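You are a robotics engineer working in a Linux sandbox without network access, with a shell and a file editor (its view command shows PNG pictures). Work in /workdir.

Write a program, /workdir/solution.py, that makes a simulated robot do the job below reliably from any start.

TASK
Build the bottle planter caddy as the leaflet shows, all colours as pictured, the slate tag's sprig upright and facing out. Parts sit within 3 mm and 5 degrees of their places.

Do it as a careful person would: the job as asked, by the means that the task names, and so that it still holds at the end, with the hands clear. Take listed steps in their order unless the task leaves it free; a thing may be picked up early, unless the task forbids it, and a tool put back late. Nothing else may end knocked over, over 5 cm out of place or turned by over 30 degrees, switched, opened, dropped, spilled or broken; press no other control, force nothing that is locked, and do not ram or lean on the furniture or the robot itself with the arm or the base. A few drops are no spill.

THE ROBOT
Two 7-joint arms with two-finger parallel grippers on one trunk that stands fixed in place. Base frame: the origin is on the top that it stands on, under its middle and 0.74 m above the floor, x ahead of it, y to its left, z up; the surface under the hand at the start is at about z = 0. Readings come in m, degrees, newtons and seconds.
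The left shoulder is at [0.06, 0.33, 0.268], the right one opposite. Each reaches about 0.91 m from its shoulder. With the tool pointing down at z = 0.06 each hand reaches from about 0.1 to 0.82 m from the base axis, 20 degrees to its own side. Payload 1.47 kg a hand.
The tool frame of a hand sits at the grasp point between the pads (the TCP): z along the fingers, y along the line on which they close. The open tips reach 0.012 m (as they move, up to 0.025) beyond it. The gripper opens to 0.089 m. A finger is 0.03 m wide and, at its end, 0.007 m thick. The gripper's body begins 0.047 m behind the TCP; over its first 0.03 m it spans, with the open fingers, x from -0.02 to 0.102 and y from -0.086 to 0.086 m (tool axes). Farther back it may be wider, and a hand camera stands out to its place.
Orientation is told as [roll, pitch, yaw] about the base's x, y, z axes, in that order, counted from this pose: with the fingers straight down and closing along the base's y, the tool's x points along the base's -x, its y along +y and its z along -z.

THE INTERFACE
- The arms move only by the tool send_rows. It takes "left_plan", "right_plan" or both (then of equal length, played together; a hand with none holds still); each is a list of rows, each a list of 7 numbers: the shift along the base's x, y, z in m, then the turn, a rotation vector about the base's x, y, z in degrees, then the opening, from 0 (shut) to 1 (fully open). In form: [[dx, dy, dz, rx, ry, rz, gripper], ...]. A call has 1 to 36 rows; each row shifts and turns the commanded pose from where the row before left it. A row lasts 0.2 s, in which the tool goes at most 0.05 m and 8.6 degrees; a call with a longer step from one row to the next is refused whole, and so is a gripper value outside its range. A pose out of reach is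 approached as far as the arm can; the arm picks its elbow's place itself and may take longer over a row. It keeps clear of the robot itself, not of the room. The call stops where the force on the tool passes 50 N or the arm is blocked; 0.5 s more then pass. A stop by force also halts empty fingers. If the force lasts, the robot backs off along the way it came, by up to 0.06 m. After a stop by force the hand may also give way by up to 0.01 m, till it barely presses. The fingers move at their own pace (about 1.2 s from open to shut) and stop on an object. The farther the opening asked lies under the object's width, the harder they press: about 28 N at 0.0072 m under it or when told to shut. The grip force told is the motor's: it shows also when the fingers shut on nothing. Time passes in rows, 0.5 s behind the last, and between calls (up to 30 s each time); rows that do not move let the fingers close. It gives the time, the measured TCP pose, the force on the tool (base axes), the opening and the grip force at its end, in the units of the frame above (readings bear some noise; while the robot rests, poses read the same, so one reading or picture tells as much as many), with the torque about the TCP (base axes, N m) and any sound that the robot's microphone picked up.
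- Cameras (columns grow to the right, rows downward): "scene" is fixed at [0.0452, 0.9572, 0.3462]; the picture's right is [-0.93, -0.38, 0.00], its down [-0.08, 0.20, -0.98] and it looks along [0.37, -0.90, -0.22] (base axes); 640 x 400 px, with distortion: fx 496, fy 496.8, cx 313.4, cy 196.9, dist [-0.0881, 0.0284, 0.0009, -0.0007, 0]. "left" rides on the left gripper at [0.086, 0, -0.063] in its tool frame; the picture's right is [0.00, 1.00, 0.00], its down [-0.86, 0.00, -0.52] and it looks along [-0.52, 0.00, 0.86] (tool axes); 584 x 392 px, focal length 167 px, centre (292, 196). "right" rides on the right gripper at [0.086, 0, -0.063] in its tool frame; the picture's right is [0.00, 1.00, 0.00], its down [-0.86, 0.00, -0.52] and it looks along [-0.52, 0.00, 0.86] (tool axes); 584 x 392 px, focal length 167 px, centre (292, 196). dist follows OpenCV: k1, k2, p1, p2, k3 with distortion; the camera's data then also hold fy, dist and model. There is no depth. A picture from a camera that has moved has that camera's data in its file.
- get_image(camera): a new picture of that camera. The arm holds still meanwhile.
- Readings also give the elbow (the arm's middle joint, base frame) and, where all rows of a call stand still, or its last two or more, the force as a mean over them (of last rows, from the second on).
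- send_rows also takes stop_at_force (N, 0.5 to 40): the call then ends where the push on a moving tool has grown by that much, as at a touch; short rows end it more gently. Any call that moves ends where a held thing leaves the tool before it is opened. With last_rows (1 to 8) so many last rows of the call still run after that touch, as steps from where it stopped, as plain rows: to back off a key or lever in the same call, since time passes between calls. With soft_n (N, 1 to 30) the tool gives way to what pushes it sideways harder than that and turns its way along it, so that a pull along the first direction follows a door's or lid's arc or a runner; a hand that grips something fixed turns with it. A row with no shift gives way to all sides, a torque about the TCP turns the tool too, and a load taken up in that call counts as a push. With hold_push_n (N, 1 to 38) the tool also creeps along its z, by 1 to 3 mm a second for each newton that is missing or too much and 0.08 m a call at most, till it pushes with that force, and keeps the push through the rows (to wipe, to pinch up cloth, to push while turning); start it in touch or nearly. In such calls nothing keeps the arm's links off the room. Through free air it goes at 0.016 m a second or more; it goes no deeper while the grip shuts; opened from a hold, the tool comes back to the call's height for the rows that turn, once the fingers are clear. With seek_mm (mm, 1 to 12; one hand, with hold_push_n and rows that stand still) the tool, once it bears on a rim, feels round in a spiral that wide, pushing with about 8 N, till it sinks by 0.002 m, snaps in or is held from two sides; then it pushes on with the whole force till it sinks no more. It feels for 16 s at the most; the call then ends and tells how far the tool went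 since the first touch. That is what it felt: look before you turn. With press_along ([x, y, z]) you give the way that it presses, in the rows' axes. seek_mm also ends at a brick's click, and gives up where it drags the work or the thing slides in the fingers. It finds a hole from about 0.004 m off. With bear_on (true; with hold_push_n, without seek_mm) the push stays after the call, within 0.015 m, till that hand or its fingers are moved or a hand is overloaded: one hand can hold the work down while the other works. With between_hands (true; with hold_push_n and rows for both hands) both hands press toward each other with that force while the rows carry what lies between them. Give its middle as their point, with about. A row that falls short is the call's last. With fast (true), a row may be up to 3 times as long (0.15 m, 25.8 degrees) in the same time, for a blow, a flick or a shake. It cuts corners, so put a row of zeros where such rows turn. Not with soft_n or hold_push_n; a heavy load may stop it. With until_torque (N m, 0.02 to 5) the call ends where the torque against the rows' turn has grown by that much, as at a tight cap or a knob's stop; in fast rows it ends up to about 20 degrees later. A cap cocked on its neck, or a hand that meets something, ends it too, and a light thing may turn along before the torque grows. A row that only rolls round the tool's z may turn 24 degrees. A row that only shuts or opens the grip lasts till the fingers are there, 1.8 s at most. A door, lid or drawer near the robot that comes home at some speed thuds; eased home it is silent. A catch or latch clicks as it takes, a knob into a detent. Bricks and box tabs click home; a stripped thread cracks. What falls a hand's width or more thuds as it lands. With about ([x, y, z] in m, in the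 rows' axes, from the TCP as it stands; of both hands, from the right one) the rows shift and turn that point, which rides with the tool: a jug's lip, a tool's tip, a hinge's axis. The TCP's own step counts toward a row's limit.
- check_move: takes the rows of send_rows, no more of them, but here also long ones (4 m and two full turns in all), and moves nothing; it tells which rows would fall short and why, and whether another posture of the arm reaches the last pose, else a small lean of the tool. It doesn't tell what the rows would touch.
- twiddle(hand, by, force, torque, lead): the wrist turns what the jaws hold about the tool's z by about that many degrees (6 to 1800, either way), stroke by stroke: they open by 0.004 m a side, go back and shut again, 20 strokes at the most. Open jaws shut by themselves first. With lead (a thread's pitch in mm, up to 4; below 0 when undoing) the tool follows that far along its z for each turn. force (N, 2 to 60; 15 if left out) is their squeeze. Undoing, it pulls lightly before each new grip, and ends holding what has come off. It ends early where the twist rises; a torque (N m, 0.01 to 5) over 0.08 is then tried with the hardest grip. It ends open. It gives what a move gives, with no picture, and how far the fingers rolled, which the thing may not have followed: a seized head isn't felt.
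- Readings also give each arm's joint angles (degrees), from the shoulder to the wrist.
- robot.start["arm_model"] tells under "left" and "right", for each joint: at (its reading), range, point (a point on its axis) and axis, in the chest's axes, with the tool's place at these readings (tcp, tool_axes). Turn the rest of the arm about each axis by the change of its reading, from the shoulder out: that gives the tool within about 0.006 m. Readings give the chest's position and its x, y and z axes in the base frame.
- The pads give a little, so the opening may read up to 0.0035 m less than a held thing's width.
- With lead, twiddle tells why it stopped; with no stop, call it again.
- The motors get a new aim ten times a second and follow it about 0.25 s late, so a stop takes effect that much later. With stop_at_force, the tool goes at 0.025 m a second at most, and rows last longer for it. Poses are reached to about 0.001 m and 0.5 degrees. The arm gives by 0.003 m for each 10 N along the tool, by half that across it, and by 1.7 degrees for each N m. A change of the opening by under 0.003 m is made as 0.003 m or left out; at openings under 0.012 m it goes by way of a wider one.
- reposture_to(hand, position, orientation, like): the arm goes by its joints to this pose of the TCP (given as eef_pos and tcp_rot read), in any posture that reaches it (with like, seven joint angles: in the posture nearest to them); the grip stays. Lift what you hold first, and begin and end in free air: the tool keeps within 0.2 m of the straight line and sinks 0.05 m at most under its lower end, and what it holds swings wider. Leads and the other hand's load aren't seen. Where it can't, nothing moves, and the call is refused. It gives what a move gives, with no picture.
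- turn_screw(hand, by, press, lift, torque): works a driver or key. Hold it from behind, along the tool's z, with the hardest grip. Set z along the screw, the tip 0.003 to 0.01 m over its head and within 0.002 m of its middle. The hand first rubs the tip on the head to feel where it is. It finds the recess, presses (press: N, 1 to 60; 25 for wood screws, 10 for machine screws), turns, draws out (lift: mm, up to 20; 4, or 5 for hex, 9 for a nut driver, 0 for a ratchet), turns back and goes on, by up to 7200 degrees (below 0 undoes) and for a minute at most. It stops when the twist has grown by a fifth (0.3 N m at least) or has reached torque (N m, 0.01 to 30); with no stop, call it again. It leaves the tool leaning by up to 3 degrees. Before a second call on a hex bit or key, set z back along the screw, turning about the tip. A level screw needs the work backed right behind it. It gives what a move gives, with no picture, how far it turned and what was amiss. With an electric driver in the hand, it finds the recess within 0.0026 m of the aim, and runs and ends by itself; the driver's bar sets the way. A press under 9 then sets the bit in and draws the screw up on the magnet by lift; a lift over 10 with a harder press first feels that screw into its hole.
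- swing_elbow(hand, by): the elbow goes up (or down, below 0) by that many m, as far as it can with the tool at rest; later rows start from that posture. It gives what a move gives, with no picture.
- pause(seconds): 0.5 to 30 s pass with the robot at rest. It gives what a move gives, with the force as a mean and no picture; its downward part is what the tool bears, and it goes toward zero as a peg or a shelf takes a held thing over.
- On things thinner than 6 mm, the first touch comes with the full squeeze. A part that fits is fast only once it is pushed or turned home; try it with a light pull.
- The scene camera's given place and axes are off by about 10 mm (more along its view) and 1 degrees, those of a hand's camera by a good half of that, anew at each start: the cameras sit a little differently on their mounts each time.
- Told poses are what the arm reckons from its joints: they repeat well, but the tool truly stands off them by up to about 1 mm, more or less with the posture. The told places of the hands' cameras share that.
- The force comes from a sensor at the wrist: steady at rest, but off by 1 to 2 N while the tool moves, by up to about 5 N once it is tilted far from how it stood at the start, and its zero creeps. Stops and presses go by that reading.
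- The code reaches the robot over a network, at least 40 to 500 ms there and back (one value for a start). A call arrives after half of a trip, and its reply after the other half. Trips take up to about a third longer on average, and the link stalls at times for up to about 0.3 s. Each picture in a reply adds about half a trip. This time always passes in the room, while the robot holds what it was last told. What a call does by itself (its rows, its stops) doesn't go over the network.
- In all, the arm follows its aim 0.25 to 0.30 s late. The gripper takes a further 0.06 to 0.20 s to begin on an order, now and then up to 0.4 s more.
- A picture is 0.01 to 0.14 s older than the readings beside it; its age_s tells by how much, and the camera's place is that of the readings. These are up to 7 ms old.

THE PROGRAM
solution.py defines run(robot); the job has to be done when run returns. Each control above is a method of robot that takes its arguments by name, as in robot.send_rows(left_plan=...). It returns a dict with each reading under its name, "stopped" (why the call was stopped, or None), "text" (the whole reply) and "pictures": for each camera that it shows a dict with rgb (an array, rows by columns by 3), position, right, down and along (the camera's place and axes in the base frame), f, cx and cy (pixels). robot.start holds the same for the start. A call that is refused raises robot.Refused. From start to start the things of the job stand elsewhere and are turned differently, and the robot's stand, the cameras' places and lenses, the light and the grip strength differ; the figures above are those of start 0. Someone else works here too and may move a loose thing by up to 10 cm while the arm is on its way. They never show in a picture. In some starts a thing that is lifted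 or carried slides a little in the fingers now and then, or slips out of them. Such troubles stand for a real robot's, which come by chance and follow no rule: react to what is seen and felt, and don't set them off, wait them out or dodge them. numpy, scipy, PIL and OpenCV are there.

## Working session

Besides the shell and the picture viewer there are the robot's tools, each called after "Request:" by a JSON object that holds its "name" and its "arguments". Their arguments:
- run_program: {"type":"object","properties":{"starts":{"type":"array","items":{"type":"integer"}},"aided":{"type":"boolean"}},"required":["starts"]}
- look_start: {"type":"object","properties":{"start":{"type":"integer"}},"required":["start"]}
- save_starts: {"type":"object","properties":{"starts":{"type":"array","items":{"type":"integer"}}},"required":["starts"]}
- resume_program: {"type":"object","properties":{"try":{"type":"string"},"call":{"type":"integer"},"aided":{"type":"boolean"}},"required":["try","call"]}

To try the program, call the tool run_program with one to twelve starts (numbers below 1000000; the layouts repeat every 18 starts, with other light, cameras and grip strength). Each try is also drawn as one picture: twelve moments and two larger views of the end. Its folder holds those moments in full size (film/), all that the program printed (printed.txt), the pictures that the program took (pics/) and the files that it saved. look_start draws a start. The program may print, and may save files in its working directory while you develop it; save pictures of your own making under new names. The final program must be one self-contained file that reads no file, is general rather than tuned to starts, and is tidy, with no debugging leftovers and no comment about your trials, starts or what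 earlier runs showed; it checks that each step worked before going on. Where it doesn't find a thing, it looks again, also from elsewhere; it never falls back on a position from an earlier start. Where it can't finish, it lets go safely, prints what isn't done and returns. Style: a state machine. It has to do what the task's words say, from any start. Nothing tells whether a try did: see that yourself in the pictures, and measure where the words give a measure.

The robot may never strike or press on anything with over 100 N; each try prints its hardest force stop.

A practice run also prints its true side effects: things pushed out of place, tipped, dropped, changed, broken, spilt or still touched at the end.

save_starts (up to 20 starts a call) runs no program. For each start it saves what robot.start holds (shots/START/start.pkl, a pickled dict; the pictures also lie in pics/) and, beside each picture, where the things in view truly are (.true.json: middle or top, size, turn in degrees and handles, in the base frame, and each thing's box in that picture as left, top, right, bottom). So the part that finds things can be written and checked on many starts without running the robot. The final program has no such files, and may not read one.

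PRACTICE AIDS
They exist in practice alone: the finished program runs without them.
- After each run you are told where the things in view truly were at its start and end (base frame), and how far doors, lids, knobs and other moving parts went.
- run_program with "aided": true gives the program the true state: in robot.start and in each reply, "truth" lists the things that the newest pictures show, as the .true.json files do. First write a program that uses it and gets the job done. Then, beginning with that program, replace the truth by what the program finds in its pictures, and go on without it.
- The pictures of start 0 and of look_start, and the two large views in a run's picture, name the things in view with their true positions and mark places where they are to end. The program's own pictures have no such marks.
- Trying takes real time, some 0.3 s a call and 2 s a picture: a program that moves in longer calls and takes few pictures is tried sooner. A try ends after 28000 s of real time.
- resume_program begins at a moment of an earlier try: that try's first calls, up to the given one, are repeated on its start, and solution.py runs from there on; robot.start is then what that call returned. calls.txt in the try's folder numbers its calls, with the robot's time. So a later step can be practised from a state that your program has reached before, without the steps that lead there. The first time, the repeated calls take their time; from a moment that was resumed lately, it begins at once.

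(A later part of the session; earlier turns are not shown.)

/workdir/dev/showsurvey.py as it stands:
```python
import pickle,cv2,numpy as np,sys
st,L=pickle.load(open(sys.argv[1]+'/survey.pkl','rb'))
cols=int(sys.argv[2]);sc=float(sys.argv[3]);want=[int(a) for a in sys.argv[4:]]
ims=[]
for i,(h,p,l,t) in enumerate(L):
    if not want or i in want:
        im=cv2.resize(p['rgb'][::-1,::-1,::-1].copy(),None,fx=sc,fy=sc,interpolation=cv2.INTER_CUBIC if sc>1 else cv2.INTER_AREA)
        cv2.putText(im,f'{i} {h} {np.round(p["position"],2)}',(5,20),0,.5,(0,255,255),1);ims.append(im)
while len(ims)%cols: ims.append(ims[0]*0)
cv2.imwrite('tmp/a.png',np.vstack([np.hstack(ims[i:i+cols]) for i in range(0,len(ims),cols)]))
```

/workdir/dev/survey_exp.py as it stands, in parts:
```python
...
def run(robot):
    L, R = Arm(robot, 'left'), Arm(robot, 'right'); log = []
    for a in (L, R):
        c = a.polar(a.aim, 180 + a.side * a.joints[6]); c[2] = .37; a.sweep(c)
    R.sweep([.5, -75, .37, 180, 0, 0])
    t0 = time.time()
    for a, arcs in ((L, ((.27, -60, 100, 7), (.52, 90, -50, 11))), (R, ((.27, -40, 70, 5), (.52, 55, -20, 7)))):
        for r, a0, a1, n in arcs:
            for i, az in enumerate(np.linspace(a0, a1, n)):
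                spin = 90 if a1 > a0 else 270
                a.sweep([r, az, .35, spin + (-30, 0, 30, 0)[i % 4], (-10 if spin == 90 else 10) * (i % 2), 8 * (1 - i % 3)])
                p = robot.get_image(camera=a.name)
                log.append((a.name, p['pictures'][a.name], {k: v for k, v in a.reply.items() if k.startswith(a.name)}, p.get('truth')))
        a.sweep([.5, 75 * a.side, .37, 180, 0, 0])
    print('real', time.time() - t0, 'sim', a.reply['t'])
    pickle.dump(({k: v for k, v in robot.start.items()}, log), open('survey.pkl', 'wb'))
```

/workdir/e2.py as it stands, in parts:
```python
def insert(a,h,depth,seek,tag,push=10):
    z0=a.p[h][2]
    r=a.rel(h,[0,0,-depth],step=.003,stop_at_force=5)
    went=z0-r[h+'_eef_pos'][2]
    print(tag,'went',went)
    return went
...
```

View /workdir/tmp/a.png

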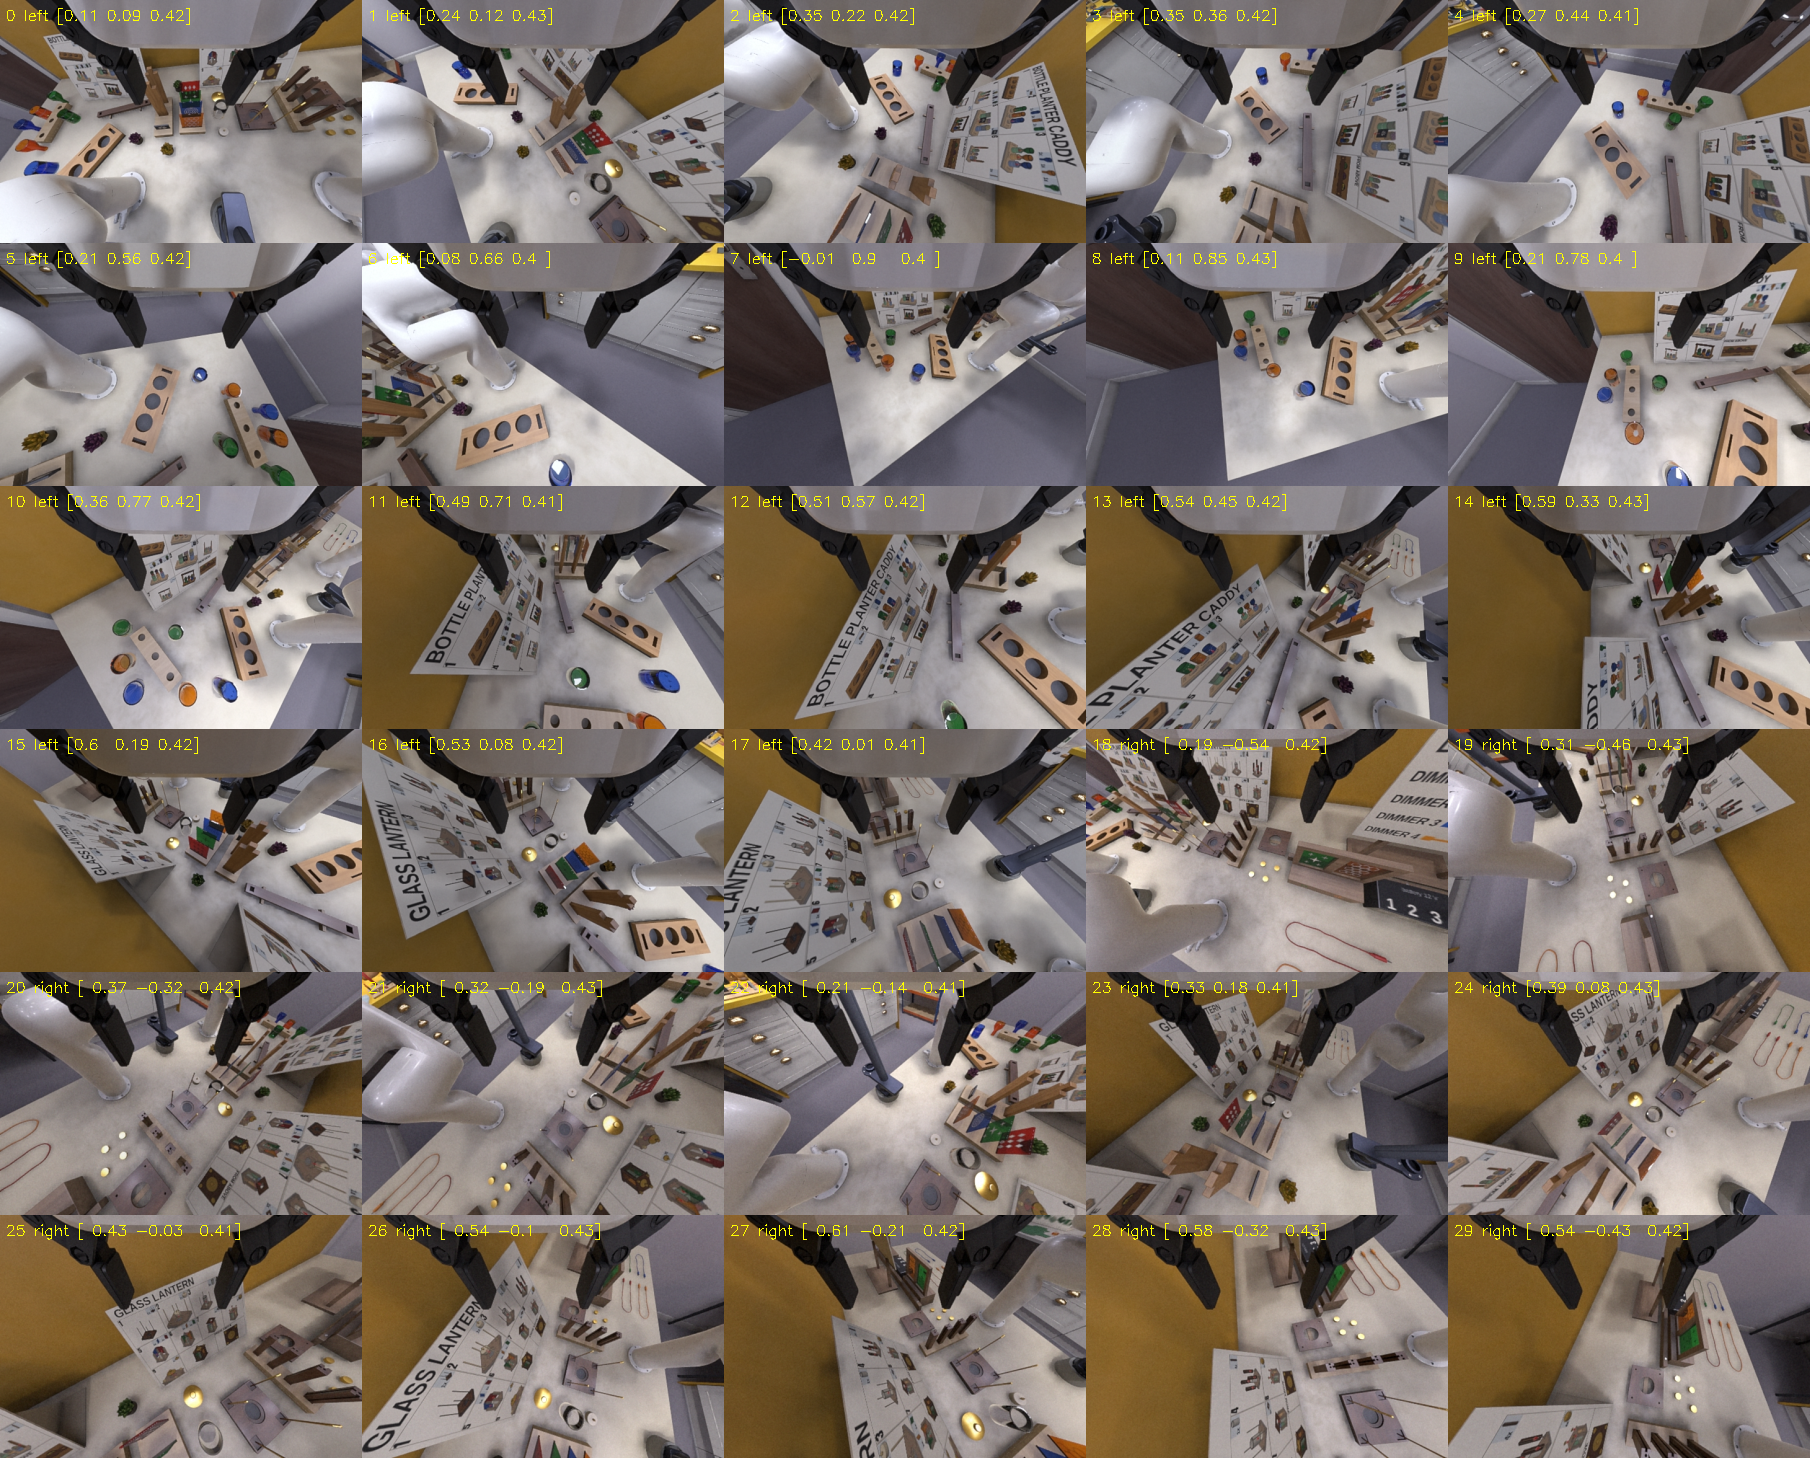

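```bash
cd /workdir
sed -i 's/R.sweep(\[.5, -75, .37, 180, 0, 0\])/R.sweep([.29, -70, .38, 180, 0, 0])/; s/((.27, -40, 70, 5), (.52, 55, -20, 7))/((.27, -20, 70, 5), (.52, 60, -5, 6))/; s/a.sweep(\[.5, 75 \* a.side, .37, 180, 0, 0\])/a.sweep([.29, 0, .38, 180, 0, 0]); a.sweep([.29, 80 * a.side, .38, 180, 0, 0])/' dev/survey_exp.py && cp dev/survey_exp.py solution.py && grep -n "sweep(\[" solution.py
```

```text
43:    R.sweep([.29, -70, .38, 180, 0, 0])
49:                a.sweep([r, az, .35, spin + (-30, 0, 30, 0)[i % 4], (-10 if spin == 90 else 10) * (i % 2), 8 * (1 - i % 3)])
52:        a.sweep([.29, 0, .38, 180, 0, 0]); a.sweep([.29, 80 * a.side, .38, 180, 0, 0])
```

Request:
{"name": "run_program", "arguments": {"starts": [1,2,3,5,6,7,8,9,10,11,12,13], "aided": true}}

```text
start 1: the program ran to its end; ended at 94 s after 65 calls; force stops 0; side effects: none; picture: runs/009_start1/film.png
truly, at the start (base frame, m): caddy base middle [0.294, 0.026, 0.017], turned -91.0 degrees; green bottle cup middle [0.092, 0.148, 0.035], turned 61.0 degrees; green bottle neck middle [0.298, 0.398, 0.04], turned -25.0 degrees; green succulent middle [0.344, -0.184, 0.031], turned 89.0 degrees; amber bottle cup middle [0.187, 0.106, 0.035], turned 171.0 degrees; amber bottle neck middle [0.201, 0.338, 0.04], turned 23.0 degrees; purple succulent middle [0.151, -0.018, 0.031], turned 43.0 degrees; blue bottle cup middle [0.381, 0.212, 0.035], turned -85.0 degrees; blue bottle neck middle [0.5, 0.343, 0.04], turned -155.0 degrees; yellow succulent middle [0.179, -0.139, 0.031], turned -78.0 degrees; end board middle [0.365, -0.3, 0.115], turned 0.0 degrees; end board middle [0.435, -0.3, 0.115], turned 0.0 degrees; handle bar middle [0.412, -0.026, 0.019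], turned -93.0 degrees; engraved slate tag middle [0.295, -0.3, 0.037], turned -90.0 degrees; planter leaflet middle [0.614, 0.016, 0.133], turned -93.0 degrees; red lantern pane middle [0.442, -0.408, 0.071], turned -90.0 degrees
truly, at the end (base frame, m): caddy base middle [0.294, 0.026, 0.017], turned -91.0 degrees; green bottle cup middle [0.092, 0.148, 0.035], turned 61.0 degrees; green bottle neck middle [0.298, 0.398, 0.04], turned -25.0 degrees; green succulent middle [0.344, -0.184, 0.031], turned 89.0 degrees; amber bottle cup middle [0.187, 0.106, 0.035], turned 171.0 degrees; amber bottle neck middle [0.201, 0.338, 0.04], turned 23.0 degrees; purple succulent middle [0.151, -0.018, 0.031], turned 43.0 degrees; blue bottle cup middle [0.381, 0.212, 0.035], turned -85.0 degrees; blue bottle neck middle [0.5, 0.343, 0.04], turned -155.0 degrees; yellow succulent middle [0.179, -0.139, 0.031], turned -78.0 degrees; end board middle [0.365, -0.3, 0.115], turned 0.0 degrees; end board middle [0.435, -0.3, 0.115], turned 0.0 degrees; handle bar middle [0.412, -0.026, 0.019], turned -93.0 degrees; engraved slate tag middle [0.295, -0.3, 0.037], turned -90.0 degrees; battery tea light middle [0.27, -0.535, 0.019], turned -90.0 degrees; amber lantern pane middle [0.292, -0.408, 0.071], turned -90.0 degrees
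truly, parts that move: door lever turns from 0 (shut) to 40 (open) degrees: -0 at the start, -0 to -0 on the way, -0 at the end
real 59.63959360122681 sim 93.9

start 2: the program ran to its end; ended at 94 s after 65 calls; force stops 0; side effects: none; picture: runs/009_start2/film.png
truly, at the start (base frame, m): caddy base middle [0.277, 0.054, 0.017], turned -97.0 degrees; green bottle cup middle [0.253, 0.265, 0.035], turned -93.0 degrees; green bottle neck middle [0.381, 0.317, 0.04], turned -85.0 degrees; green succulent middle [0.107, 0.033, 0.031], turned 116.0 degrees; amber bottle cup middle [0.487, 0.391, 0.035], turned 157.0 degrees; amber bottle neck middle [0.225, 0.441, 0.04], turned 78.0 degrees; purple succulent middle [0.418, -0.131, 0.031], turned 94.0 degrees; blue bottle cup middle [0.138, 0.249, 0.035], turned -118.0 degrees; blue bottle neck middle [0.3, 0.461, 0.04], turned -100.0 degrees; yellow succulent middle [0.044, -0.096, 0.031], turned 34.0 degrees; end board middle [0.331, -0.237, 0.115], turned -2.0 degrees; end board middle [0.401, -0.239, 0.115], turned -2.0 degrees; handle bar middle [0.428, 0.079, 0.019], turned -92.0 degrees; engraved slate tag middle [0.261, -0.235, 0.037], turned -92.0 degrees; planter leaflet middle [0.576, 0.071, 0.133], turned -90.0 degrees; handle rest middle [0.428, 0.079, 0.006], turned -92.0 degrees
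truly, at the end (base frame, m): caddy base middle [0.277, 0.054, 0.017], turned -97.0 degrees; green bottle cup middle [0.253, 0.265, 0.035], turned -93.0 degrees; green succulent middle [0.107, 0.033, 0.031], turned 116.0 degrees; amber bottle neck middle [0.225, 0.441, 0.04], turned 78.0 degrees; purple succulent middle [0.418, -0.131, 0.031], turned 94.0 degrees; blue bottle cup middle [0.138, 0.249, 0.035], turned -118.0 degrees; blue bottle neck middle [0.3, 0.461, 0.04], turned -100.0 degrees; yellow succulent middle [0.044, -0.096, 0.031], turned 34.0 degrees; end board middle [0.331, -0.237, 0.115], turned -2.0 degrees; end board middle [0.401, -0.239, 0.115], turned -2.0 degrees; handle bar middle [0.428, 0.079, 0.019], turned -92.0 degrees; engraved slate tag middle [0.261, -0.235, 0.037], turned -92.0 degrees; lantern base middle [0.285, -0.62, 0.081], turned -90.0 degrees; battery tea light middle [0.22, -0.485, 0.019], turned -90.0 degrees; grooved post middle [0.343, -0.77, 0.075], turned -90.0 degrees; frosted chimney middle [0.31, -0.48, 0.04], turned -90.0 degrees
truly, parts that move: door lever turns from 0 (shut) to 40 (open) degrees: -0 at the start, -0 to -0 on the way, -0 at the end
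real 84.25661206245422 sim 93.9

start 3: the program ran to its end; ended at 107 s after 65 calls; force stops 0; side effects: none; picture: runs/009_start3/film.png
truly, at the start (base frame, m): caddy base middle [0.275, 0.034, 0.017], turned -88.0 degrees; green bottle cup middle [0.234, 0.456, 0.035], turned -172.0 degrees; green bottle neck middle [0.483, 0.358, 0.04], turned 83.0 degrees; green succulent middle [0.394, -0.137, 0.031], turned 153.0 degrees; amber bottle cup middle [0.376, 0.503, 0.035], turned 172.0 degrees; amber bottle neck middle [0.148, 0.202, 0.04], turned 59.0 degrees; purple succulent middle [0.143, -0.053, 0.031], turned 61.0 degrees; blue bottle cup middle [0.359, 0.257, 0.035], turned 93.0 degrees; blue bottle neck middle [0.208, 0.291, 0.04], turned -135.0 degrees; yellow succulent middle [0.586, -0.213, 0.031], turned -42.0 degrees; end board middle [0.315, -0.25, 0.115], turned 0.0 degrees; end board middle [0.385, -0.25, 0.115], turned 0.0 degrees; handle bar middle [0.406, 0.062, 0.019], turned -83.0 degrees; engraved slate tag middle [0.245, -0.25, 0.037], turned -90.0 degrees; red lantern pane middle [0.392, -0.358, 0.071], turned -90.0 degrees; green lantern pane middle [0.342, -0.358, 0.071], turned -90.0 degrees
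truly, at the end (base frame, m): caddy base middle [0.275, 0.034, 0.017], turned -88.0 degrees; green bottle cup middle [0.234, 0.456, 0.035], turned -172.0 degrees; green bottle neck middle [0.483, 0.358, 0.04], turned 83.0 degrees; green succulent middle [0.394, -0.137, 0.031], turned 153.0 degrees; amber bottle cup middle [0.376, 0.503, 0.035], turned 172.0 degrees; amber bottle neck middle [0.148, 0.202, 0.04], turned 59.0 degrees; purple succulent middle [0.143, -0.053, 0.031], turned 61.0 degrees; blue bottle cup middle [0.359, 0.257, 0.035], turned 93.0 degrees; blue bottle neck middle [0.208, 0.291, 0.04], turned -135.0 degrees; yellow succulent middle [0.586, -0.213, 0.031], turned -42.0 degrees; end board middle [0.315, -0.25, 0.115], turned 0.0 degrees; end board middle [0.385, -0.25, 0.115], turned 0.0 degrees; handle bar middle [0.406, 0.062, 0.019], turned -83.0 degrees; engraved slate tag middle [0.245, -0.25, 0.037], turned -90.0 degrees; lantern base middle [0.285, -0.62, 0.081], turned -90.0 degrees; battery tea light middle [0.22, -0.485, 0.019], turned -90.0 degrees
truly, parts that move: door lever turns from 0 (shut) to 40 (open) degrees: -0 at the start, -0 to -0 on the way, -0 at the end
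real 88.30444812774658 sim 107.3

start 5: the program ran to its end; ended at 91 s after 66 calls; force stops 0; side effects: none; picture: runs/009_start5/film.png
truly, at the start (base frame, m): caddy base middle [0.317, 0.118, 0.017], turned -94.0 degrees; green bottle cup middle [0.179, 0.28, 0.035], turned 157.0 degrees; green bottle neck middle [0.41, 0.492, 0.04], turned -62.0 degrees; green succulent middle [0.197, 0.037, 0.031], turned 97.0 degrees; amber bottle cup middle [0.198, 0.186, 0.035], turned 105.0 degrees; amber bottle neck middle [0.233, 0.446, 0.04], turned 115.0 degrees; purple succulent middle [0.24, -0.096, 0.031], turned -154.0 degrees; blue bottle cup middle [0.317, 0.528, 0.035], turned 0.0 degrees; blue bottle neck middle [0.527, 0.406, 0.04], turned -90.0 degrees; yellow succulent middle [0.435, -0.086, 0.031], turned 136.0 degrees; end board middle [0.365, -0.2, 0.115], turned 0.0 degrees; end board middle [0.435, -0.2, 0.115], turned 0.0 degrees; handle bar middle [0.457, 0.156, 0.019], turned -104.0 degrees; engraved slate tag middle [0.295, -0.2, 0.037], turned -90.0 degrees; end board rack middle [0.365, -0.2, 0.015], turned -90.0 degrees; red lantern pane middle [0.442, -0.308, 0.071], turned -90.0 degrees
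truly, at the end (base frame, m): caddy base middle [0.317, 0.118, 0.017], turned -94.0 degrees; green bottle cup middle [0.179, 0.28, 0.035], turned 157.0 degrees; green bottle neck middle [0.41, 0.492, 0.04], turned -62.0 degrees; green succulent middle [0.197, 0.037, 0.031], turned 97.0 degrees; amber bottle cup middle [0.198, 0.186, 0.035], turned 105.0 degrees; amber bottle neck middle [0.233, 0.446, 0.04], turned 115.0 degrees; purple succulent middle [0.24, -0.096, 0.031], turned -154.0 degrees; blue bottle cup middle [0.317, 0.528, 0.035], turned 0.0 degrees; blue bottle neck middle [0.527, 0.406, 0.04], turned -90.0 degrees; yellow succulent middle [0.435, -0.086, 0.031], turned 136.0 degrees; end board middle [0.365, -0.2, 0.115], turned 0.0 degrees; end board middle [0.435, -0.2, 0.115], turned 0.0 degrees; handle bar middle [0.457, 0.156, 0.019], turned -104.0 degrees; engraved slate tag middle [0.295, -0.2, 0.037], turned -90.0 degrees; grooved post middle [0.393, -0.72, 0.075], turned -90.0 degrees; lantern base middle [0.335, -0.57, 0.081], turned -90.0 degrees
truly, parts that move: door lever turns from 0 (shut) to 40 (open) degrees: -0 at the start, -0 to -0 on the way, -0 at the end
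real 66.53558802604675 sim 91.3

start 6: the program ran to its end; ended at 102 s after 67 calls; force stops 0; side effects: none; picture: runs/009_start6/film.png
truly, at the start (base frame, m): caddy base middle [0.221, 0.543, 0.017], turned -12.0 degrees; green bottle cup middle [0.315, 0.702, 0.035], turned 94.0 degrees; green bottle neck middle [0.358, 0.91, 0.04], turned -139.0 degrees; green succulent middle [0.11, 0.166, 0.031], turned -91.0 degrees; amber bottle cup middle [0.465, 0.729, 0.035], turned -97.0 degrees; amber bottle neck middle [0.154, 0.836, 0.04], turned 179.0 degrees; purple succulent middle [0.243, 0.379, 0.031], turned -136.0 degrees; blue bottle cup middle [0.116, 0.681, 0.035], turned 29.0 degrees; blue bottle neck middle [0.454, 0.9, 0.04], turned -131.0 degrees; yellow succulent middle [0.342, 0.328, 0.031], turned -70.0 degrees; end board middle [0.365, 0.2, 0.115], turned 0.0 degrees; end board middle [0.435, 0.2, 0.115], turned 0.0 degrees; handle bar middle [0.428, 0.515, 0.019], turned -81.0 degrees; engraved slate tag middle [0.295, 0.2, 0.037], turned -90.0 degrees; green lantern pane middle [0.392, 0.092, 0.071], turned -90.0 degrees; blue lantern pane middle [0.342, 0.092, 0.071], turned -90.0 degrees
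truly, at the end (base frame, m): caddy base middle [0.221, 0.543, 0.017], turned -12.0 degrees; green bottle cup middle [0.315, 0.702, 0.035], turned 94.0 degrees; green bottle neck middle [0.358, 0.91, 0.04], turned -139.0 degrees; green succulent middle [0.11, 0.166, 0.031], turned -91.0 degrees; amber bottle cup middle [0.465, 0.729, 0.035], turned -97.0 degrees; amber bottle neck middle [0.154, 0.836, 0.04], turned 179.0 degrees; purple succulent middle [0.243, 0.379, 0.031], turned -136.0 degrees; blue bottle cup middle [0.116, 0.681, 0.035], turned 29.0 degrees; blue bottle neck middle [0.454, 0.9, 0.04], turned -131.0 degrees; yellow succulent middle [0.342, 0.328, 0.031], turned -70.0 degrees; end board middle [0.365, 0.2, 0.115], turned 0.0 degrees; end board middle [0.435, 0.2, 0.115], turned 0.0 degrees; handle bar middle [0.428, 0.515, 0.019], turned -81.0 degrees; engraved slate tag middle [0.295, 0.2, 0.037], turned -90.0 degrees; bottle neck rack middle [0.28, 0.793, 0.017], turned -92.0 degrees
real 69.75347208976746 sim 101.5

start 7: the program ran to its end; ended at 93 s after 66 calls; force stops 0; side effects: none; picture: runs/009_start7/film.png
truly, at the start (base frame, m): caddy base middle [0.31, 0.21, 0.017], turned -90.0 degrees; green bottle cup middle [0.172, 0.197, 0.035], turned 32.0 degrees; green bottle neck middle [0.25, 0.632, 0.04], turned 147.0 degrees; green succulent middle [0.442, 0.001, 0.031], turned -60.0 degrees; amber bottle cup middle [0.366, 0.405, 0.035], turned -75.0 degrees; amber bottle neck middle [0.527, 0.509, 0.04], turned -159.0 degrees; purple succulent middle [0.537, -0.119, 0.031], turned -153.0 degrees; blue bottle cup middle [0.265, 0.443, 0.035], turned -160.0 degrees; blue bottle neck middle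 [0.181, 0.384, 0.04], turned -4.0 degrees; yellow succulent middle [0.343, 0.005, 0.031], turned 41.0 degrees; end board middle [0.365, -0.1, 0.115], turned 0.0 degrees; end board middle [0.435, -0.1, 0.115], turned 0.0 degrees; handle bar middle [0.445, 0.2, 0.019], turned -87.0 degrees; engraved slate tag middle [0.295, -0.1, 0.037], turned -90.0 degrees; red lantern pane middle [0.442, -0.208, 0.071], turned -90.0 degrees; green lantern pane middle [0.392, -0.208, 0.071], turned -90.0 degrees
truly, at the end (base frame, m): caddy base middle [0.31, 0.21, 0.017], turned -90.0 degrees; green bottle cup middle [0.172, 0.197, 0.035], turned 32.0 degrees; green bottle neck middle [0.25, 0.632, 0.04], turned 147.0 degrees; green succulent middle [0.442, 0.001, 0.031], turned -60.0 degrees; amber bottle cup middle [0.366, 0.405, 0.035], turned -75.0 degrees; amber bottle neck middle [0.527, 0.509, 0.04], turned -159.0 degrees; purple succulent middle [0.537, -0.119, 0.031], turned -153.0 degrees; blue bottle cup middle [0.265, 0.443, 0.035], turned -160.0 degrees; blue bottle neck middle [0.181, 0.384, 0.04], turned -4.0 degrees; yellow succulent middle [0.343, 0.005, 0.031], turned 41.0 degrees; end board middle [0.365, -0.1, 0.115], turned 0.0 degrees; end board middle [0.435, -0.1, 0.115], turned 0.0 degrees; handle bar middle [0.445, 0.2, 0.019], turned -87.0 degrees; engraved slate tag middle [0.295, -0.1, 0.037], turned -90.0 degrees; grooved post middle [0.392, -0.62, 0.075], turned -90.0 degrees; bottle neck rack middle [0.313, 0.565, 0.017], turned -88.0 degrees
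real 58.886828899383545 sim 92.9

start 8: the program ran to its end; ended at 111 s after 65 calls; force stops 0; side effects: none; picture: runs/009_start8/film.png
truly, at the start (base frame, m): caddy base middle [0.307, 0.017, 0.017], turned -92.0 degrees; green bottle cup middle [0.178, 0.018, 0.035], turned 122.0 degrees; green bottle neck middle [0.283, 0.407, 0.04], turned -173.0 degrees; green succulent middle [0.186, -0.174, 0.031], turned 19.0 degrees; amber bottle cup middle [0.394, 0.208, 0.035], turned -81.0 degrees; amber bottle neck middle [0.182, 0.149, 0.04], turned -157.0 degrees; purple succulent middle [0.527, -0.314, 0.031], turned 150.0 degrees; blue bottle cup middle [0.056, 0.211, 0.035], turned -176.0 degrees; blue bottle neck middle [0.546, 0.269, 0.04], turned -24.0 degrees; yellow succulent middle [0.152, -0.082, 0.031], turned -79.0 degrees; end board middle [0.344, -0.284, 0.115], turned -4.0 degrees; end board middle [0.414, -0.289, 0.115], turned -4.0 degrees; handle bar middle [0.429, 0.019, 0.019], turned -94.0 degrees; engraved slate tag middle [0.275, -0.279, 0.037], turned -94.0 degrees; blue lantern pane middle [0.342, -0.408, 0.071], turned -90.0 degrees; green lantern pane middle [0.392, -0.408, 0.071], turned -90.0 degrees
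truly, at the end (base frame, m): caddy base middle [0.307, 0.017, 0.017], turned -92.0 degrees; green bottle cup middle [0.178, 0.018, 0.035], turned 122.0 degrees; green bottle neck middle [0.283, 0.407, 0.04], turned -173.0 degrees; green succulent middle [0.186, -0.174, 0.031], turned 19.0 degrees; amber bottle neck middle [0.182, 0.149, 0.04], turned -157.0 degrees; purple succulent middle [0.527, -0.314, 0.031], turned 150.0 degrees; blue bottle cup middle [0.056, 0.211, 0.035], turned -176.0 degrees; blue bottle neck middle [0.546, 0.269, 0.04], turned -24.0 degrees; yellow succulent middle [0.152, -0.082, 0.031], turned -79.0 degrees; end board middle [0.344, -0.284, 0.115], turned -4.0 degrees; end board middle [0.414, -0.289, 0.115], turned -4.0 degrees; handle bar middle [0.429, 0.019, 0.019], turned -94.0 degrees; engraved slate tag middle [0.275, -0.279, 0.037], turned -94.0 degrees; battery tea light middle [0.27, -0.535, 0.019], turned -90.0 degrees; amber lantern pane middle [0.292, -0.408, 0.071], turned -90.0 degrees; frosted chimney middle [0.36, -0.53, 0.04], turned -90.0 degrees
truly, parts that move: door lever turns from 0 (shut) to 40 (open) degrees: -0 at the start, -0 to -0 on the way, -0 at the end
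real 73.7655417919159 sim 110.9

start 9: the program ran to its end; ended at 100 s after 66 calls; force stops 0; side effects: none; picture: runs/009_start9/film.png
truly, at the start (base frame, m): caddy base middle [0.31, 0.11, 0.017], turned -90.0 degrees; green bottle cup middle [0.408, 0.327, 0.035], turned -87.0 degrees; green bottle neck middle [0.288, 0.489, 0.04], turned -178.0 degrees; green succulent middle [0.414, -0.074, 0.031], turned -141.0 degrees; amber bottle cup middle [0.428, 0.524, 0.035], turned 48.0 degrees; amber bottle neck middle [0.198, 0.372, 0.04], turned 165.0 degrees; purple succulent middle [0.204, 0.019, 0.031], turned -89.0 degrees; blue bottle cup middle [0.176, 0.134, 0.035], turned 97.0 degrees; blue bottle neck middle [0.193, 0.239, 0.04], turned -174.0 degrees; yellow succulent middle [0.155, -0.095, 0.031], turned 134.0 degrees; end board middle [0.365, -0.2, 0.115], turned 0.0 degrees; end board middle [0.435, -0.2, 0.115], turned 0.0 degrees; handle bar middle [0.424, 0.132, 0.019], turned 82.0 degrees; engraved slate tag middle [0.295, -0.2, 0.037], turned -90.0 degrees; red lantern pane middle [0.442, -0.308, 0.071], turned -90.0 degrees; green lantern pane middle [0.392, -0.308, 0.071], turned -90.0 degrees
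truly, at the end (base frame, m): caddy base middle [0.31, 0.11, 0.017], turned -90.0 degrees; green bottle cup middle [0.408, 0.327, 0.035], turned -87.0 degrees; green bottle neck middle [0.288, 0.489, 0.04], turned -178.0 degrees; green succulent middle [0.414, -0.074, 0.031], turned -141.0 degrees; amber bottle cup middle [0.428, 0.524, 0.035], turned 48.0 degrees; amber bottle neck middle [0.198, 0.372, 0.04], turned 165.0 degrees; purple succulent middle [0.204, 0.019, 0.031], turned -89.0 degrees; blue bottle cup middle [0.176, 0.134, 0.035], turned 97.0 degrees; blue bottle neck middle [0.193, 0.239, 0.04], turned -174.0 degrees; yellow succulent middle [0.155, -0.095, 0.031], turned 134.0 degrees; end board middle [0.365, -0.2, 0.115], turned 0.0 degrees; end board middle [0.435, -0.2, 0.115], turned 0.0 degrees; handle bar middle [0.424, 0.132, 0.019], turned 82.0 degrees; engraved slate tag middle [0.295, -0.2, 0.037], turned -90.0 degrees; grooved post middle [0.392, -0.72, 0.075], turned -90.0 degrees; lantern base middle [0.335, -0.57, 0.081], turned -90.0 degrees
truly, parts that move: door lever turns from 0 (shut) to 40 (open) degrees: -0 at the start, -0 to -0 on the way, -0 at the end
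real 58.88871216773987 sim 99.6

start 10: the program ran to its end; ended at 92 s after 65 calls; force stops 0; side effects: none; picture: runs/009_start10/film.png
truly, at the start (base frame, m): caddy base middle [0.236, 0.088, 0.017], turned 7.0 degrees; green bottle cup middle [0.07, 0.21, 0.035], turned -171.0 degrees; green bottle neck middle [0.483, 0.405, 0.04], turned 93.0 degrees; green succulent middle [0.428, -0.177, 0.031], turned 100.0 degrees; amber bottle cup middle [0.372, 0.445, 0.035], turned -178.0 degrees; amber bottle neck middle [0.426, 0.241, 0.04], turned 152.0 degrees; purple succulent middle [0.213, -0.207, 0.031], turned -64.0 degrees; blue bottle cup middle [0.273, 0.223, 0.035], turned -52.0 degrees; blue bottle neck middle [0.28, 0.409, 0.04], turned -97.0 degrees; yellow succulent middle [0.29, -0.11, 0.031], turned -70.0 degrees; end board middle [0.369, -0.285, 0.115], turned 7.0 degrees; end board middle [0.438, -0.276, 0.115], turned 7.0 degrees; handle bar middle [0.463, 0.015, 0.019], turned -91.0 degrees; engraved slate tag middle [0.299, -0.294, 0.037], turned -83.0 degrees; green lantern pane middle [0.392, -0.408, 0.071], turned -90.0 degrees; blue lantern pane middle [0.342, -0.408, 0.071], turned -90.0 degrees
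truly, at the end (base frame, m): caddy base middle [0.236, 0.088, 0.017], turned 7.0 degrees; green bottle cup middle [0.07, 0.21, 0.035], turned -171.0 degrees; green bottle neck middle [0.483, 0.405, 0.04], turned 93.0 degrees; green succulent middle [0.428, -0.177, 0.031], turned 100.0 degrees; amber bottle cup middle [0.372, 0.445, 0.035], turned -178.0 degrees; amber bottle neck middle [0.426, 0.241, 0.04], turned 152.0 degrees; purple succulent middle [0.213, -0.207, 0.031], turned -64.0 degrees; blue bottle cup middle [0.273, 0.223, 0.035], turned -52.0 degrees; blue bottle neck middle [0.28, 0.409, 0.04], turned -97.0 degrees; yellow succulent middle [0.29, -0.11, 0.031], turned -70.0 degrees; end board middle [0.369, -0.285, 0.115], turned 7.0 degrees; end board middle [0.438, -0.276, 0.115], turned 7.0 degrees; handle bar middle [0.463, 0.015, 0.019], turned -91.0 degrees; engraved slate tag middle [0.299, -0.294, 0.037], turned -83.0 degrees; battery tea light middle [0.27, -0.535, 0.019], turned -90.0 degrees; amber lantern pane middle [0.292, -0.408, 0.071], turned -90.0 degrees
truly, parts that move: door lever turns from 0 (shut) to 40 (open) degrees: -0 at the start, -0 to -0 on the way, -0 at the end
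real 59.390464782714844 sim 92.1

start 11: the program ran to its end; ended at 103 s after 66 calls; force stops 0; side effects: none; picture: runs/009_start11/film.png
truly, at the start (base frame, m): caddy base middle [0.31, 0.11, 0.017], turned -90.0 degrees; green bottle cup middle [0.347, 0.316, 0.035], turned -141.0 degrees; green bottle neck middle [0.192, 0.361, 0.04], turned 35.0 degrees; green succulent middle [0.445, -0.052, 0.031], turned -112.0 degrees; amber bottle cup middle [0.442, 0.257, 0.035], turned -58.0 degrees; amber bottle neck middle [0.469, 0.51, 0.04], turned 140.0 degrees; purple succulent middle [0.303, -0.09, 0.031], turned 159.0 degrees; blue bottle cup middle [0.344, 0.521, 0.035], turned -26.0 degrees; blue bottle neck middle [0.222, 0.498, 0.04], turned 102.0 degrees; yellow succulent middle [0.592, -0.16, 0.031], turned -175.0 degrees; end board middle [0.365, -0.2, 0.115], turned 0.0 degrees; end board middle [0.435, -0.2, 0.115], turned 0.0 degrees; handle bar middle [0.18, 0.127, 0.007], turned 104.0 degrees; engraved slate tag middle [0.295, -0.2, 0.037], turned -90.0 degrees; red lantern pane middle [0.442, -0.308, 0.071], turned -90.0 degrees; green lantern pane middle [0.392, -0.308, 0.071], turned -90.0 degrees
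truly, at the end (base frame, m): caddy base middle [0.31, 0.11, 0.017], turned -90.0 degrees; green bottle cup middle [0.347, 0.316, 0.035], turned -141.0 degrees; green bottle neck middle [0.192, 0.361, 0.04], turned 35.0 degrees; green succulent middle [0.445, -0.052, 0.031], turned -112.0 degrees; amber bottle cup middle [0.442, 0.257, 0.035], turned -58.0 degrees; amber bottle neck middle [0.469, 0.51, 0.04], turned 140.0 degrees; purple succulent middle [0.303, -0.09, 0.031], turned 159.0 degrees; blue bottle cup middle [0.344, 0.521, 0.035], turned -26.0 degrees; blue bottle neck middle [0.222, 0.498, 0.04], turned 102.0 degrees; yellow succulent middle [0.592, -0.16, 0.031], turned -175.0 degrees; end board middle [0.365, -0.2, 0.115], turned 0.0 degrees; end board middle [0.435, -0.2, 0.115], turned 0.0 degrees; handle bar middle [0.18, 0.127, 0.007], turned 104.0 degrees; engraved slate tag middle [0.295, -0.2, 0.037], turned -90.0 degrees; grooved post middle [0.392, -0.72, 0.075], turned -90.0 degrees; lantern base middle [0.335, -0.57, 0.081], turned -90.0 degrees
truly, parts that move: door lever turns from 0 (shut) to 40 (open) degrees: -0 at the start, -0 to -0 on the way, -0 at the end
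real 71.19640064239502 sim 103.3

start 12: the program ran to its end; ended at 103 s after 65 calls; force stops 0; side effects: none; picture: runs/009_start12/film.png
truly, at the start (base frame, m): caddy base middle [0.311, 0.029, 0.017], turned -85.0 degrees; green bottle cup middle [0.633, 0.294, 0.035], turned -64.0 degrees; green bottle neck middle [0.194, 0.123, 0.04], turned -23.0 degrees; green succulent middle [0.62, -0.31, 0.031], turned -92.0 degrees; amber bottle cup middle [0.536, 0.288, 0.035], turned 150.0 degrees; amber bottle neck middle [0.432, 0.399, 0.04], turned -112.0 degrees; purple succulent middle [0.138, -0.143, 0.031], turned 145.0 degrees; blue bottle cup middle [0.106, 0.162, 0.035], turned -4.0 degrees; blue bottle neck middle [0.201, 0.353, 0.04], turned -77.0 degrees; yellow succulent middle [0.348, -0.166, 0.031], turned 88.0 degrees; end board middle [0.365, -0.3, 0.115], turned 0.0 degrees; end board middle [0.435, -0.3, 0.115], turned 0.0 degrees; handle bar middle [0.415, 0.041, 0.018], turned -94.0 degrees; engraved slate tag middle [0.295, -0.3, 0.037], turned -90.0 degrees; red lantern pane middle [0.442, -0.408, 0.071], turned -90.0 degrees; green lantern pane middle [0.392, -0.408, 0.071], turned -90.0 degrees
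truly, at the end (base frame, m): caddy base middle [0.311, 0.029, 0.017], turned -85.0 degrees; green bottle cup middle [0.633, 0.294, 0.035], turned -64.0 degrees; green bottle neck middle [0.194, 0.123, 0.04], turned -23.0 degrees; green succulent middle [0.62, -0.31, 0.031], turned -92.0 degrees; amber bottle neck middle [0.432, 0.399, 0.04], turned -112.0 degrees; purple succulent middle [0.138, -0.143, 0.031], turned 145.0 degrees; blue bottle cup middle [0.106, 0.162, 0.035], turned -4.0 degrees; blue bottle neck middle [0.201, 0.353, 0.04], turned -77.0 degrees; yellow succulent middle [0.348, -0.166, 0.031], turned 88.0 degrees; end board middle [0.365, -0.3, 0.115], turned 0.0 degrees; end board middle [0.435, -0.3, 0.115], turned 0.0 degrees; handle bar middle [0.415, 0.041, 0.018], turned -94.0 degrees; engraved slate tag middle [0.295, -0.3, 0.037], turned -90.0 degrees; battery tea light middle [0.27, -0.535, 0.019], turned -90.0 degrees; amber lantern pane middle [0.292, -0.408, 0.071], turned -90.0 degrees; frosted chimney middle [0.36, -0.53, 0.04], turned -90.0 degrees
truly, parts that move: door lever turns from 0 (shut) to 40 (open) degrees: -0 at the start, -0 to -0 on the way, -0 at the end
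real 85.26471734046936 sim 102.9

start 13: the program ran to its end; ended at 121 s after 67 calls; force stops 0; side effects: none; picture: runs/009_start13/film.png
truly, at the start (base frame, m): caddy base middle [0.297, 0.207, 0.017], turned -93.0 degrees; green bottle cup middle [0.567, 0.582, 0.035], turned -33.0 degrees; green bottle neck middle [0.452, 0.44, 0.04], turned 63.0 degrees; green succulent middle [0.185, -0.166, 0.031], turned 42.0 degrees; amber bottle cup middle [0.347, 0.596, 0.035], turned -84.0 degrees; amber bottle neck middle [0.364, 0.425, 0.04], turned -139.0 degrees; purple succulent middle [0.181, 0.166, 0.031], turned -165.0 degrees; blue bottle neck middle [0.228, 0.524, 0.04], turned 170.0 degrees; yellow succulent middle [0.144, 0.09, 0.031], turned -92.0 degrees; end board middle [0.381, -0.083, 0.115], turned 4.0 degrees; end board middle [0.451, -0.079, 0.115], turned 4.0 degrees; handle bar middle [0.442, 0.131, 0.018], turned -68.0 degrees; engraved slate tag middle [0.311, -0.088, 0.037], turned -86.0 degrees; planter leaflet middle [0.631, 0.17, 0.133], turned -90.0 degrees; end board rack middle [0.381, -0.083, 0.015], turned -86.0 degrees; red lantern pane middle [0.442, -0.208, 0.071], turned -90.0 degrees
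truly, at the end (base frame, m): caddy base middle [0.297, 0.207, 0.017], turned -93.0 degrees; green bottle cup middle [0.567, 0.582, 0.035], turned -33.0 degrees; green bottle neck middle [0.452, 0.44, 0.04], turned 63.0 degrees; green succulent middle [0.185, -0.166, 0.031], turned 42.0 degrees; amber bottle cup middle [0.347, 0.596, 0.035], turned -84.0 degrees; amber bottle neck middle [0.364, 0.425, 0.04], turned -139.0 degrees; purple succulent middle [0.181, 0.166, 0.031], turned -165.0 degrees; blue bottle neck middle [0.228, 0.524, 0.04], turned 170.0 degrees; yellow succulent middle [0.144, 0.09, 0.031], turned -92.0 degrees; end board middle [0.381, -0.083, 0.115], turned 4.0 degrees; end board middle [0.451, -0.079, 0.115], turned 4.0 degrees; handle bar middle [0.442, 0.131, 0.018], turned -68.0 degrees; engraved slate tag middle [0.311, -0.088, 0.037], turned -86.0 degrees; grooved post middle [0.392, -0.62, 0.075], turned -90.0 degrees; post rack middle [0.365, -0.62, 0.015], turned -90.0 degrees
real 94.07270193099976 sim 120.9
```

```bash
cd /workdir && cat > dev/ba.py <<'EOF'
import numpy as np, cv2, pickle, glob, time, sys
from scipy.spatial.transform import Rotation as Rot
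from scipy.optimize import least_squares
np.set_printoptions(precision=2,suppress=True,linewidth=170)
def pose(R=np.eye(3), p=(0, 0, 0)):
    T = np.eye(4); T[:3, :3], T[:3, 3] = R, p
    return T
def nudge(v): return pose(Rot.from_rotvec(v[3:6]).as_matrix(), v[:3])
def load(n):
    f=sorted(glob.glob(f'/workdir/runs/00[89]_start{n}/survey.pkl')+glob.glob(f'/workdir/runs/010_start{n}/survey.pkl'))[-1]
    st,L=pickle.load(open(f,'rb'))
    T={}
    for h,p,l,t in L:
        for x in t or []: T[(x['name'],tuple(x['centre']))]=x
    return st,L,list(T.values())
class V:
    def __init__(s,h,p):
        s.h=h;s.rgb=p['rgb'];s.told=pose(Rot.from_matrix(np.array([p['right'],p['down'],p['along']]).T).as_matrix(),p['position']);s.T=s.told
        s.K=np.array([[p['f'],0,p['cx']-.5],[0,p['f'],p['cy']-.5],[0,0,1]])
    def plane(s,origin,u,v):
        return s.K@s.T[:3,:3].T@np.array([u,v,np.array(origin)-s.T[:3,3]]).T
def feats(v,sift,res=.002,n=440):
    H=v.plane([*(v.T[:2,3]-n*res/2),0],[res,0,0],[0,res,0])
    g=cv2.cvtColor(v.rgb,cv2.COLOR_RGB2GRAY);m=np.zeros_like(g);m[4:235,4:-4]=255;m[4:300,4:110]=255;m[4:300,-110:-4]=255
    fl=cv2.WARP_INVERSE_MAP
    w=cv2.warpPerspective(g,H,(n,n),flags=fl|cv2.INTER_CUBIC,borderMode=cv2.BORDER_REPLICATE);m=cv2.warpPerspective(m,H,(n,n),flags=fl)
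    k,d=sift.detectAndCompute(w,m)
    r=np.c_[[p.pt for p in k],np.ones(len(k))]@(np.linalg.inv(v.K)@H).T
    return r/np.linalg.norm(r,axis=1)[:,None],d
def calib(views,verbose=False):
    sift=cv2.SIFT_create(700,contrastThreshold=.015,enable_precise_upscale=True);F=[feats(v,sift) for v in views];bf=cv2.BFMatcher()
    I,J,A,B=[],[],[],[]
    for i,a in enumerate(views):
        for j,b in enumerate(views[:i]):
            if np.linalg.norm(a.T[:3,3]-b.T[:3,3])<.33:
                for m,n in bf.knnMatch(F[i][1],F[j][1],k=2):
                    if m.distance<.75*n.distance: I.append(i);J.append(j);A.append(F[i][0][m.queryIdx]);B.append(F[j][0][m.trainIdx])
    I,J,A,B=map(np.array,(I,J,A,B));told=np.array([v.told for v in views])
    def miss(x):
        T=told@nudge(x);a=np.einsum('nij,nj->ni',T[I,:3,:3],A);b=np.einsum('nij,nj->ni',T[J,:3,:3],B);d=T[J,:3,3]-T[I,:3,3]
        na,nb=np.cross(d,a),np.cross(d,b)
        return np.sum(na*b,1)/np.sqrt(np.sum(na*na+nb*nb,1))*167
    x=np.zeros(6)
    for sc in(3,1,.4,.2):
        x=least_squares(miss,x,loss='cauchy',f_scale=sc,x_scale=.01).x
    e=np.abs(miss(x))
    return x,(e<.6).sum(),len(e),np.median(e[e<1])
if __name__=='__main__':
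    sys.path.insert(0,'/workdir')
    out={}
    for n in map(int,sys.argv[1:]):
        st,L,T=load(n)
        for h in('left','right'):
            t=time.time();x,*q=calib([V(hh,p) for hh,p,l,_ in L if hh==h]);out[n,h]=x
            print(n,h,x[:3]*1e3,np.degrees(x[3:]),q,round(time.time()-t,1))
    pickle.dump(out,open('/workdir/tmp/ba.pkl','wb'))
EOF
python3 dev/ba.py 0 1 2 3 4 5 6 7 8 9 10 11 12 13 14; python3 -c "
import numpy as np
x=np.load('tmp/cal1.npy');print(x[:3]*1e3,np.degrees(x[3:6]),x[6:9]*1e3,np.degrees(x[9:12]))"
```

```text
0 left [-3.23  1.18  0.18] [0.45 0.22 0.34] [np.int64(374), 1551, np.float64(0.22012376757539842)] 0.9
0 right [ 1.74  3.64 -1.4 ] [ 0.45 -0.52 -0.19] [np.int64(391), 1329, np.float64(0.15353832276923046)] 0.7
1 left [ 4.33  3.97 10.7 ] [-0.37  0.29  0.2 ] [np.int64(345), 1321, np.float64(0.1810062993123855)] 0.8
1 right [ 2.8  -3.33  0.58] [0.04 0.38 0.24] [np.int64(441), 1209, np.float64(0.14167822571762878)] 0.6
2 left [ 3.45 -5.65 -9.2 ] [0.09 0.21 0.32] [np.int64(366), 1548, np.float64(0.19536803190319244)] 1.0
2 right [-2.07  0.43  5.21] [-0.27 -0.03 -0.08] [np.int64(331), 915, np.float64(0.15524464057771944)] 0.6
3 left [ 3.97 -0.82  7.54] [-0.19 -0.44 -0.58] [np.int64(271), 1060, np.float64(0.1849531867551586)] 0.8
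3 right [ 3.27  4.86 11.82] [0.4  0.21 0.27] [np.int64(398), 1173, np.float64(0.15754014646709386)] 0.7
4 left [ 3.    6.72 -8.83] [ 0.34  0.18 -0.4 ] [np.int64(575), 2111, np.float64(0.13679389118195587)] 1.2
4 right [-7.41 -2.57 -1.53] [ 0.61 -0.03  0.14] [np.int64(254), 1174, np.float64(0.17275149973917192)] 1.1
5 left [ 4.07 -4.28  6.88] [-0.13 -0.21 -0.1 ] [np.int64(349), 1385, np.float64(0.20916062647202358)] 0.9
5 right [ 0.03 -2.91 -1.04] [ 0.04 -0.35 -0.13] [np.int64(351), 1130, np.float64(0.13426742576904366)] 0.7
6 left [ 2.66 -3.57  7.22] [-0.21  0.18 -0.07] [np.int64(338), 1631, np.float64(0.13057570502595983)] 1.0
6 right [-3.14  3.99 -4.5 ] [ 0.67  0.43 -0.14] [np.int64(273), 920, np.float64(0.19872471592041208)] 0.6
7 left [-3.93 -0.35  2.88] [ 0.13  0.65 -0.2 ] [np.int64(292), 1343, np.float64(0.16465659667426313)] 1.1
7 right [-2.06 11.98 -3.95] [0.71 0.5  0.08] [np.int64(369), 1147, np.float64(0.20209851201380052)] 0.7
8 left [-0.75 -1.35  3.52] [ 0.19 -0.3  -0.12] [np.int64(336), 975, np.float64(0.1887380351705211)] 0.8
8 right [-2.26  4.25  3.6 ] [ 0.58  0.14 -0.18] [np.int64(315), 1019, np.float64(0.12447829774565224)] 0.6
9 left [ 1.19  2.03 -7.65] [-0.05 -0.12 -0.29] [np.int64(286), 1169, np.float64(0.24547917796461732)] 0.9
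9 right [-1.63  1.51  3.7 ] [-0.07  0.03 -0.13] [np.int64(436), 1326, np.float64(0.1485762374385708)] 0.7
10 left [-1.24  0.95  7.65] [ 0.4  -0.75 -0.86] [np.int64(290), 1333, np.float64(0.22625847163010113)] 0.8
10 right [ 1.51 -0.29  0.25] [-0.78 -0.04 -0.42] [np.int64(363), 1136, np.float64(0.11484117989197368)] 0.7
11 left [ -7.56   2.65 -11.6 ] [ 0.8   0.36 -0.29] [np.int64(294), 1204, np.float64(0.17622689500164515)] 0.9
11 right [ 1.67 -5.26 -6.51] [ 0.34 -0.02 -0.17] [np.int64(400), 1281, np.float64(0.12116312500283379)] 0.7
12 left [2.11 7.22 1.87] [-0.05 -0.26  0.26] [np.int64(336), 1463, np.float64(0.19997144517364987)] 0.8
12 right [ 3.6  -2.75 -3.19] [ 0.05 -0.27 -0.15] [np.int64(461), 1220, np.float64(0.1479780562885321)] 0.7
13 left [-2.49 -5.5   2.61] [-0.31 -0.15 -0.64] [np.int64(373), 1497, np.float64(0.1875339687651163)] 1.0
13 right [ 7.77  3.34 -8.21] [-0.17  0.08 -0.17] [np.int64(297), 1145, np.float64(0.1390831686887986)] 0.9
14 left [-2.44  9.11 13.73] [ 0.78 -0.4   0.22] [np.int64(354), 1282, np.float64(0.20836515136080583)] 0.9
14 right [-3.85 -2.42 -2.36] [-0.22  0.51 -0.26] [np.int64(445), 1411, np.float64(0.13034526301269164)] 0.7
[ 3.18209467  3.60714951 11.8414905 ] [-0.36629364  0.38114886  0.21813823] [ 4.51867299 -2.71677653  3.63813531] [ 0.44942618 -0.27370383  0.11856027]
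```

```bash
cd /workdir && cat > dev/crops.py <<'EOF'
import sys; sys.path.insert(0,'/workdir/dev')
from ba import *
cal=pickle.load(open('/workdir/tmp/ba.pkl','rb'))
rows=[]
for n in map(int,sys.argv[2:]):
    st,L,T=load(n);Vs=[V(h,p) for h,p,l,_ in L]
    for v in Vs: v.T=v.told@nudge(cal[n,v.h])
    for t in T:
        if any(k in t['name'] for k in sys.argv[1].split(',')):
            c=np.array(t['centre']);o=[]
            for v in sorted(Vs,key=lambda v:np.linalg.norm(v.T[:3,3]-c)):
                q=v.K@v.T[:3,:3].T@(c-v.T[:3,3]);u=q[:2]/q[2]
                if q[2]>0 and 20<u[0]<564 and 15<u[1]<240 and len(o)<9:
                    d=c-v.T[:3,3];d/=np.linalg.norm(d);r=np.cross(d,[0,0,1]);r/=np.linalg.norm(r);dn=np.cross(d,r);res=.0012;N=100
                    o.append(cv2.warpPerspective(v.rgb,v.plane(c-(r+dn)*res*N/2,r*res,dn*res),(N,N),flags=cv2.WARP_INVERSE_MAP|cv2.INTER_CUBIC))
            o+=[np.zeros((100,100,3),np.uint8)]*(9-len(o));rows.append(np.hstack(o))
if len(rows)%2: rows.append(rows[0]*0)
k=len(rows)//2
cv2.imwrite('/workdir/tmp/a.png',np.hstack([np.vstack(rows[:k]),np.vstack(rows[k:])])[...,::-1])
EOF
python3 dev/crops.py "bottle cup,e neck,succ" 14 3 | tail -3
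```

```text
(no output)
```

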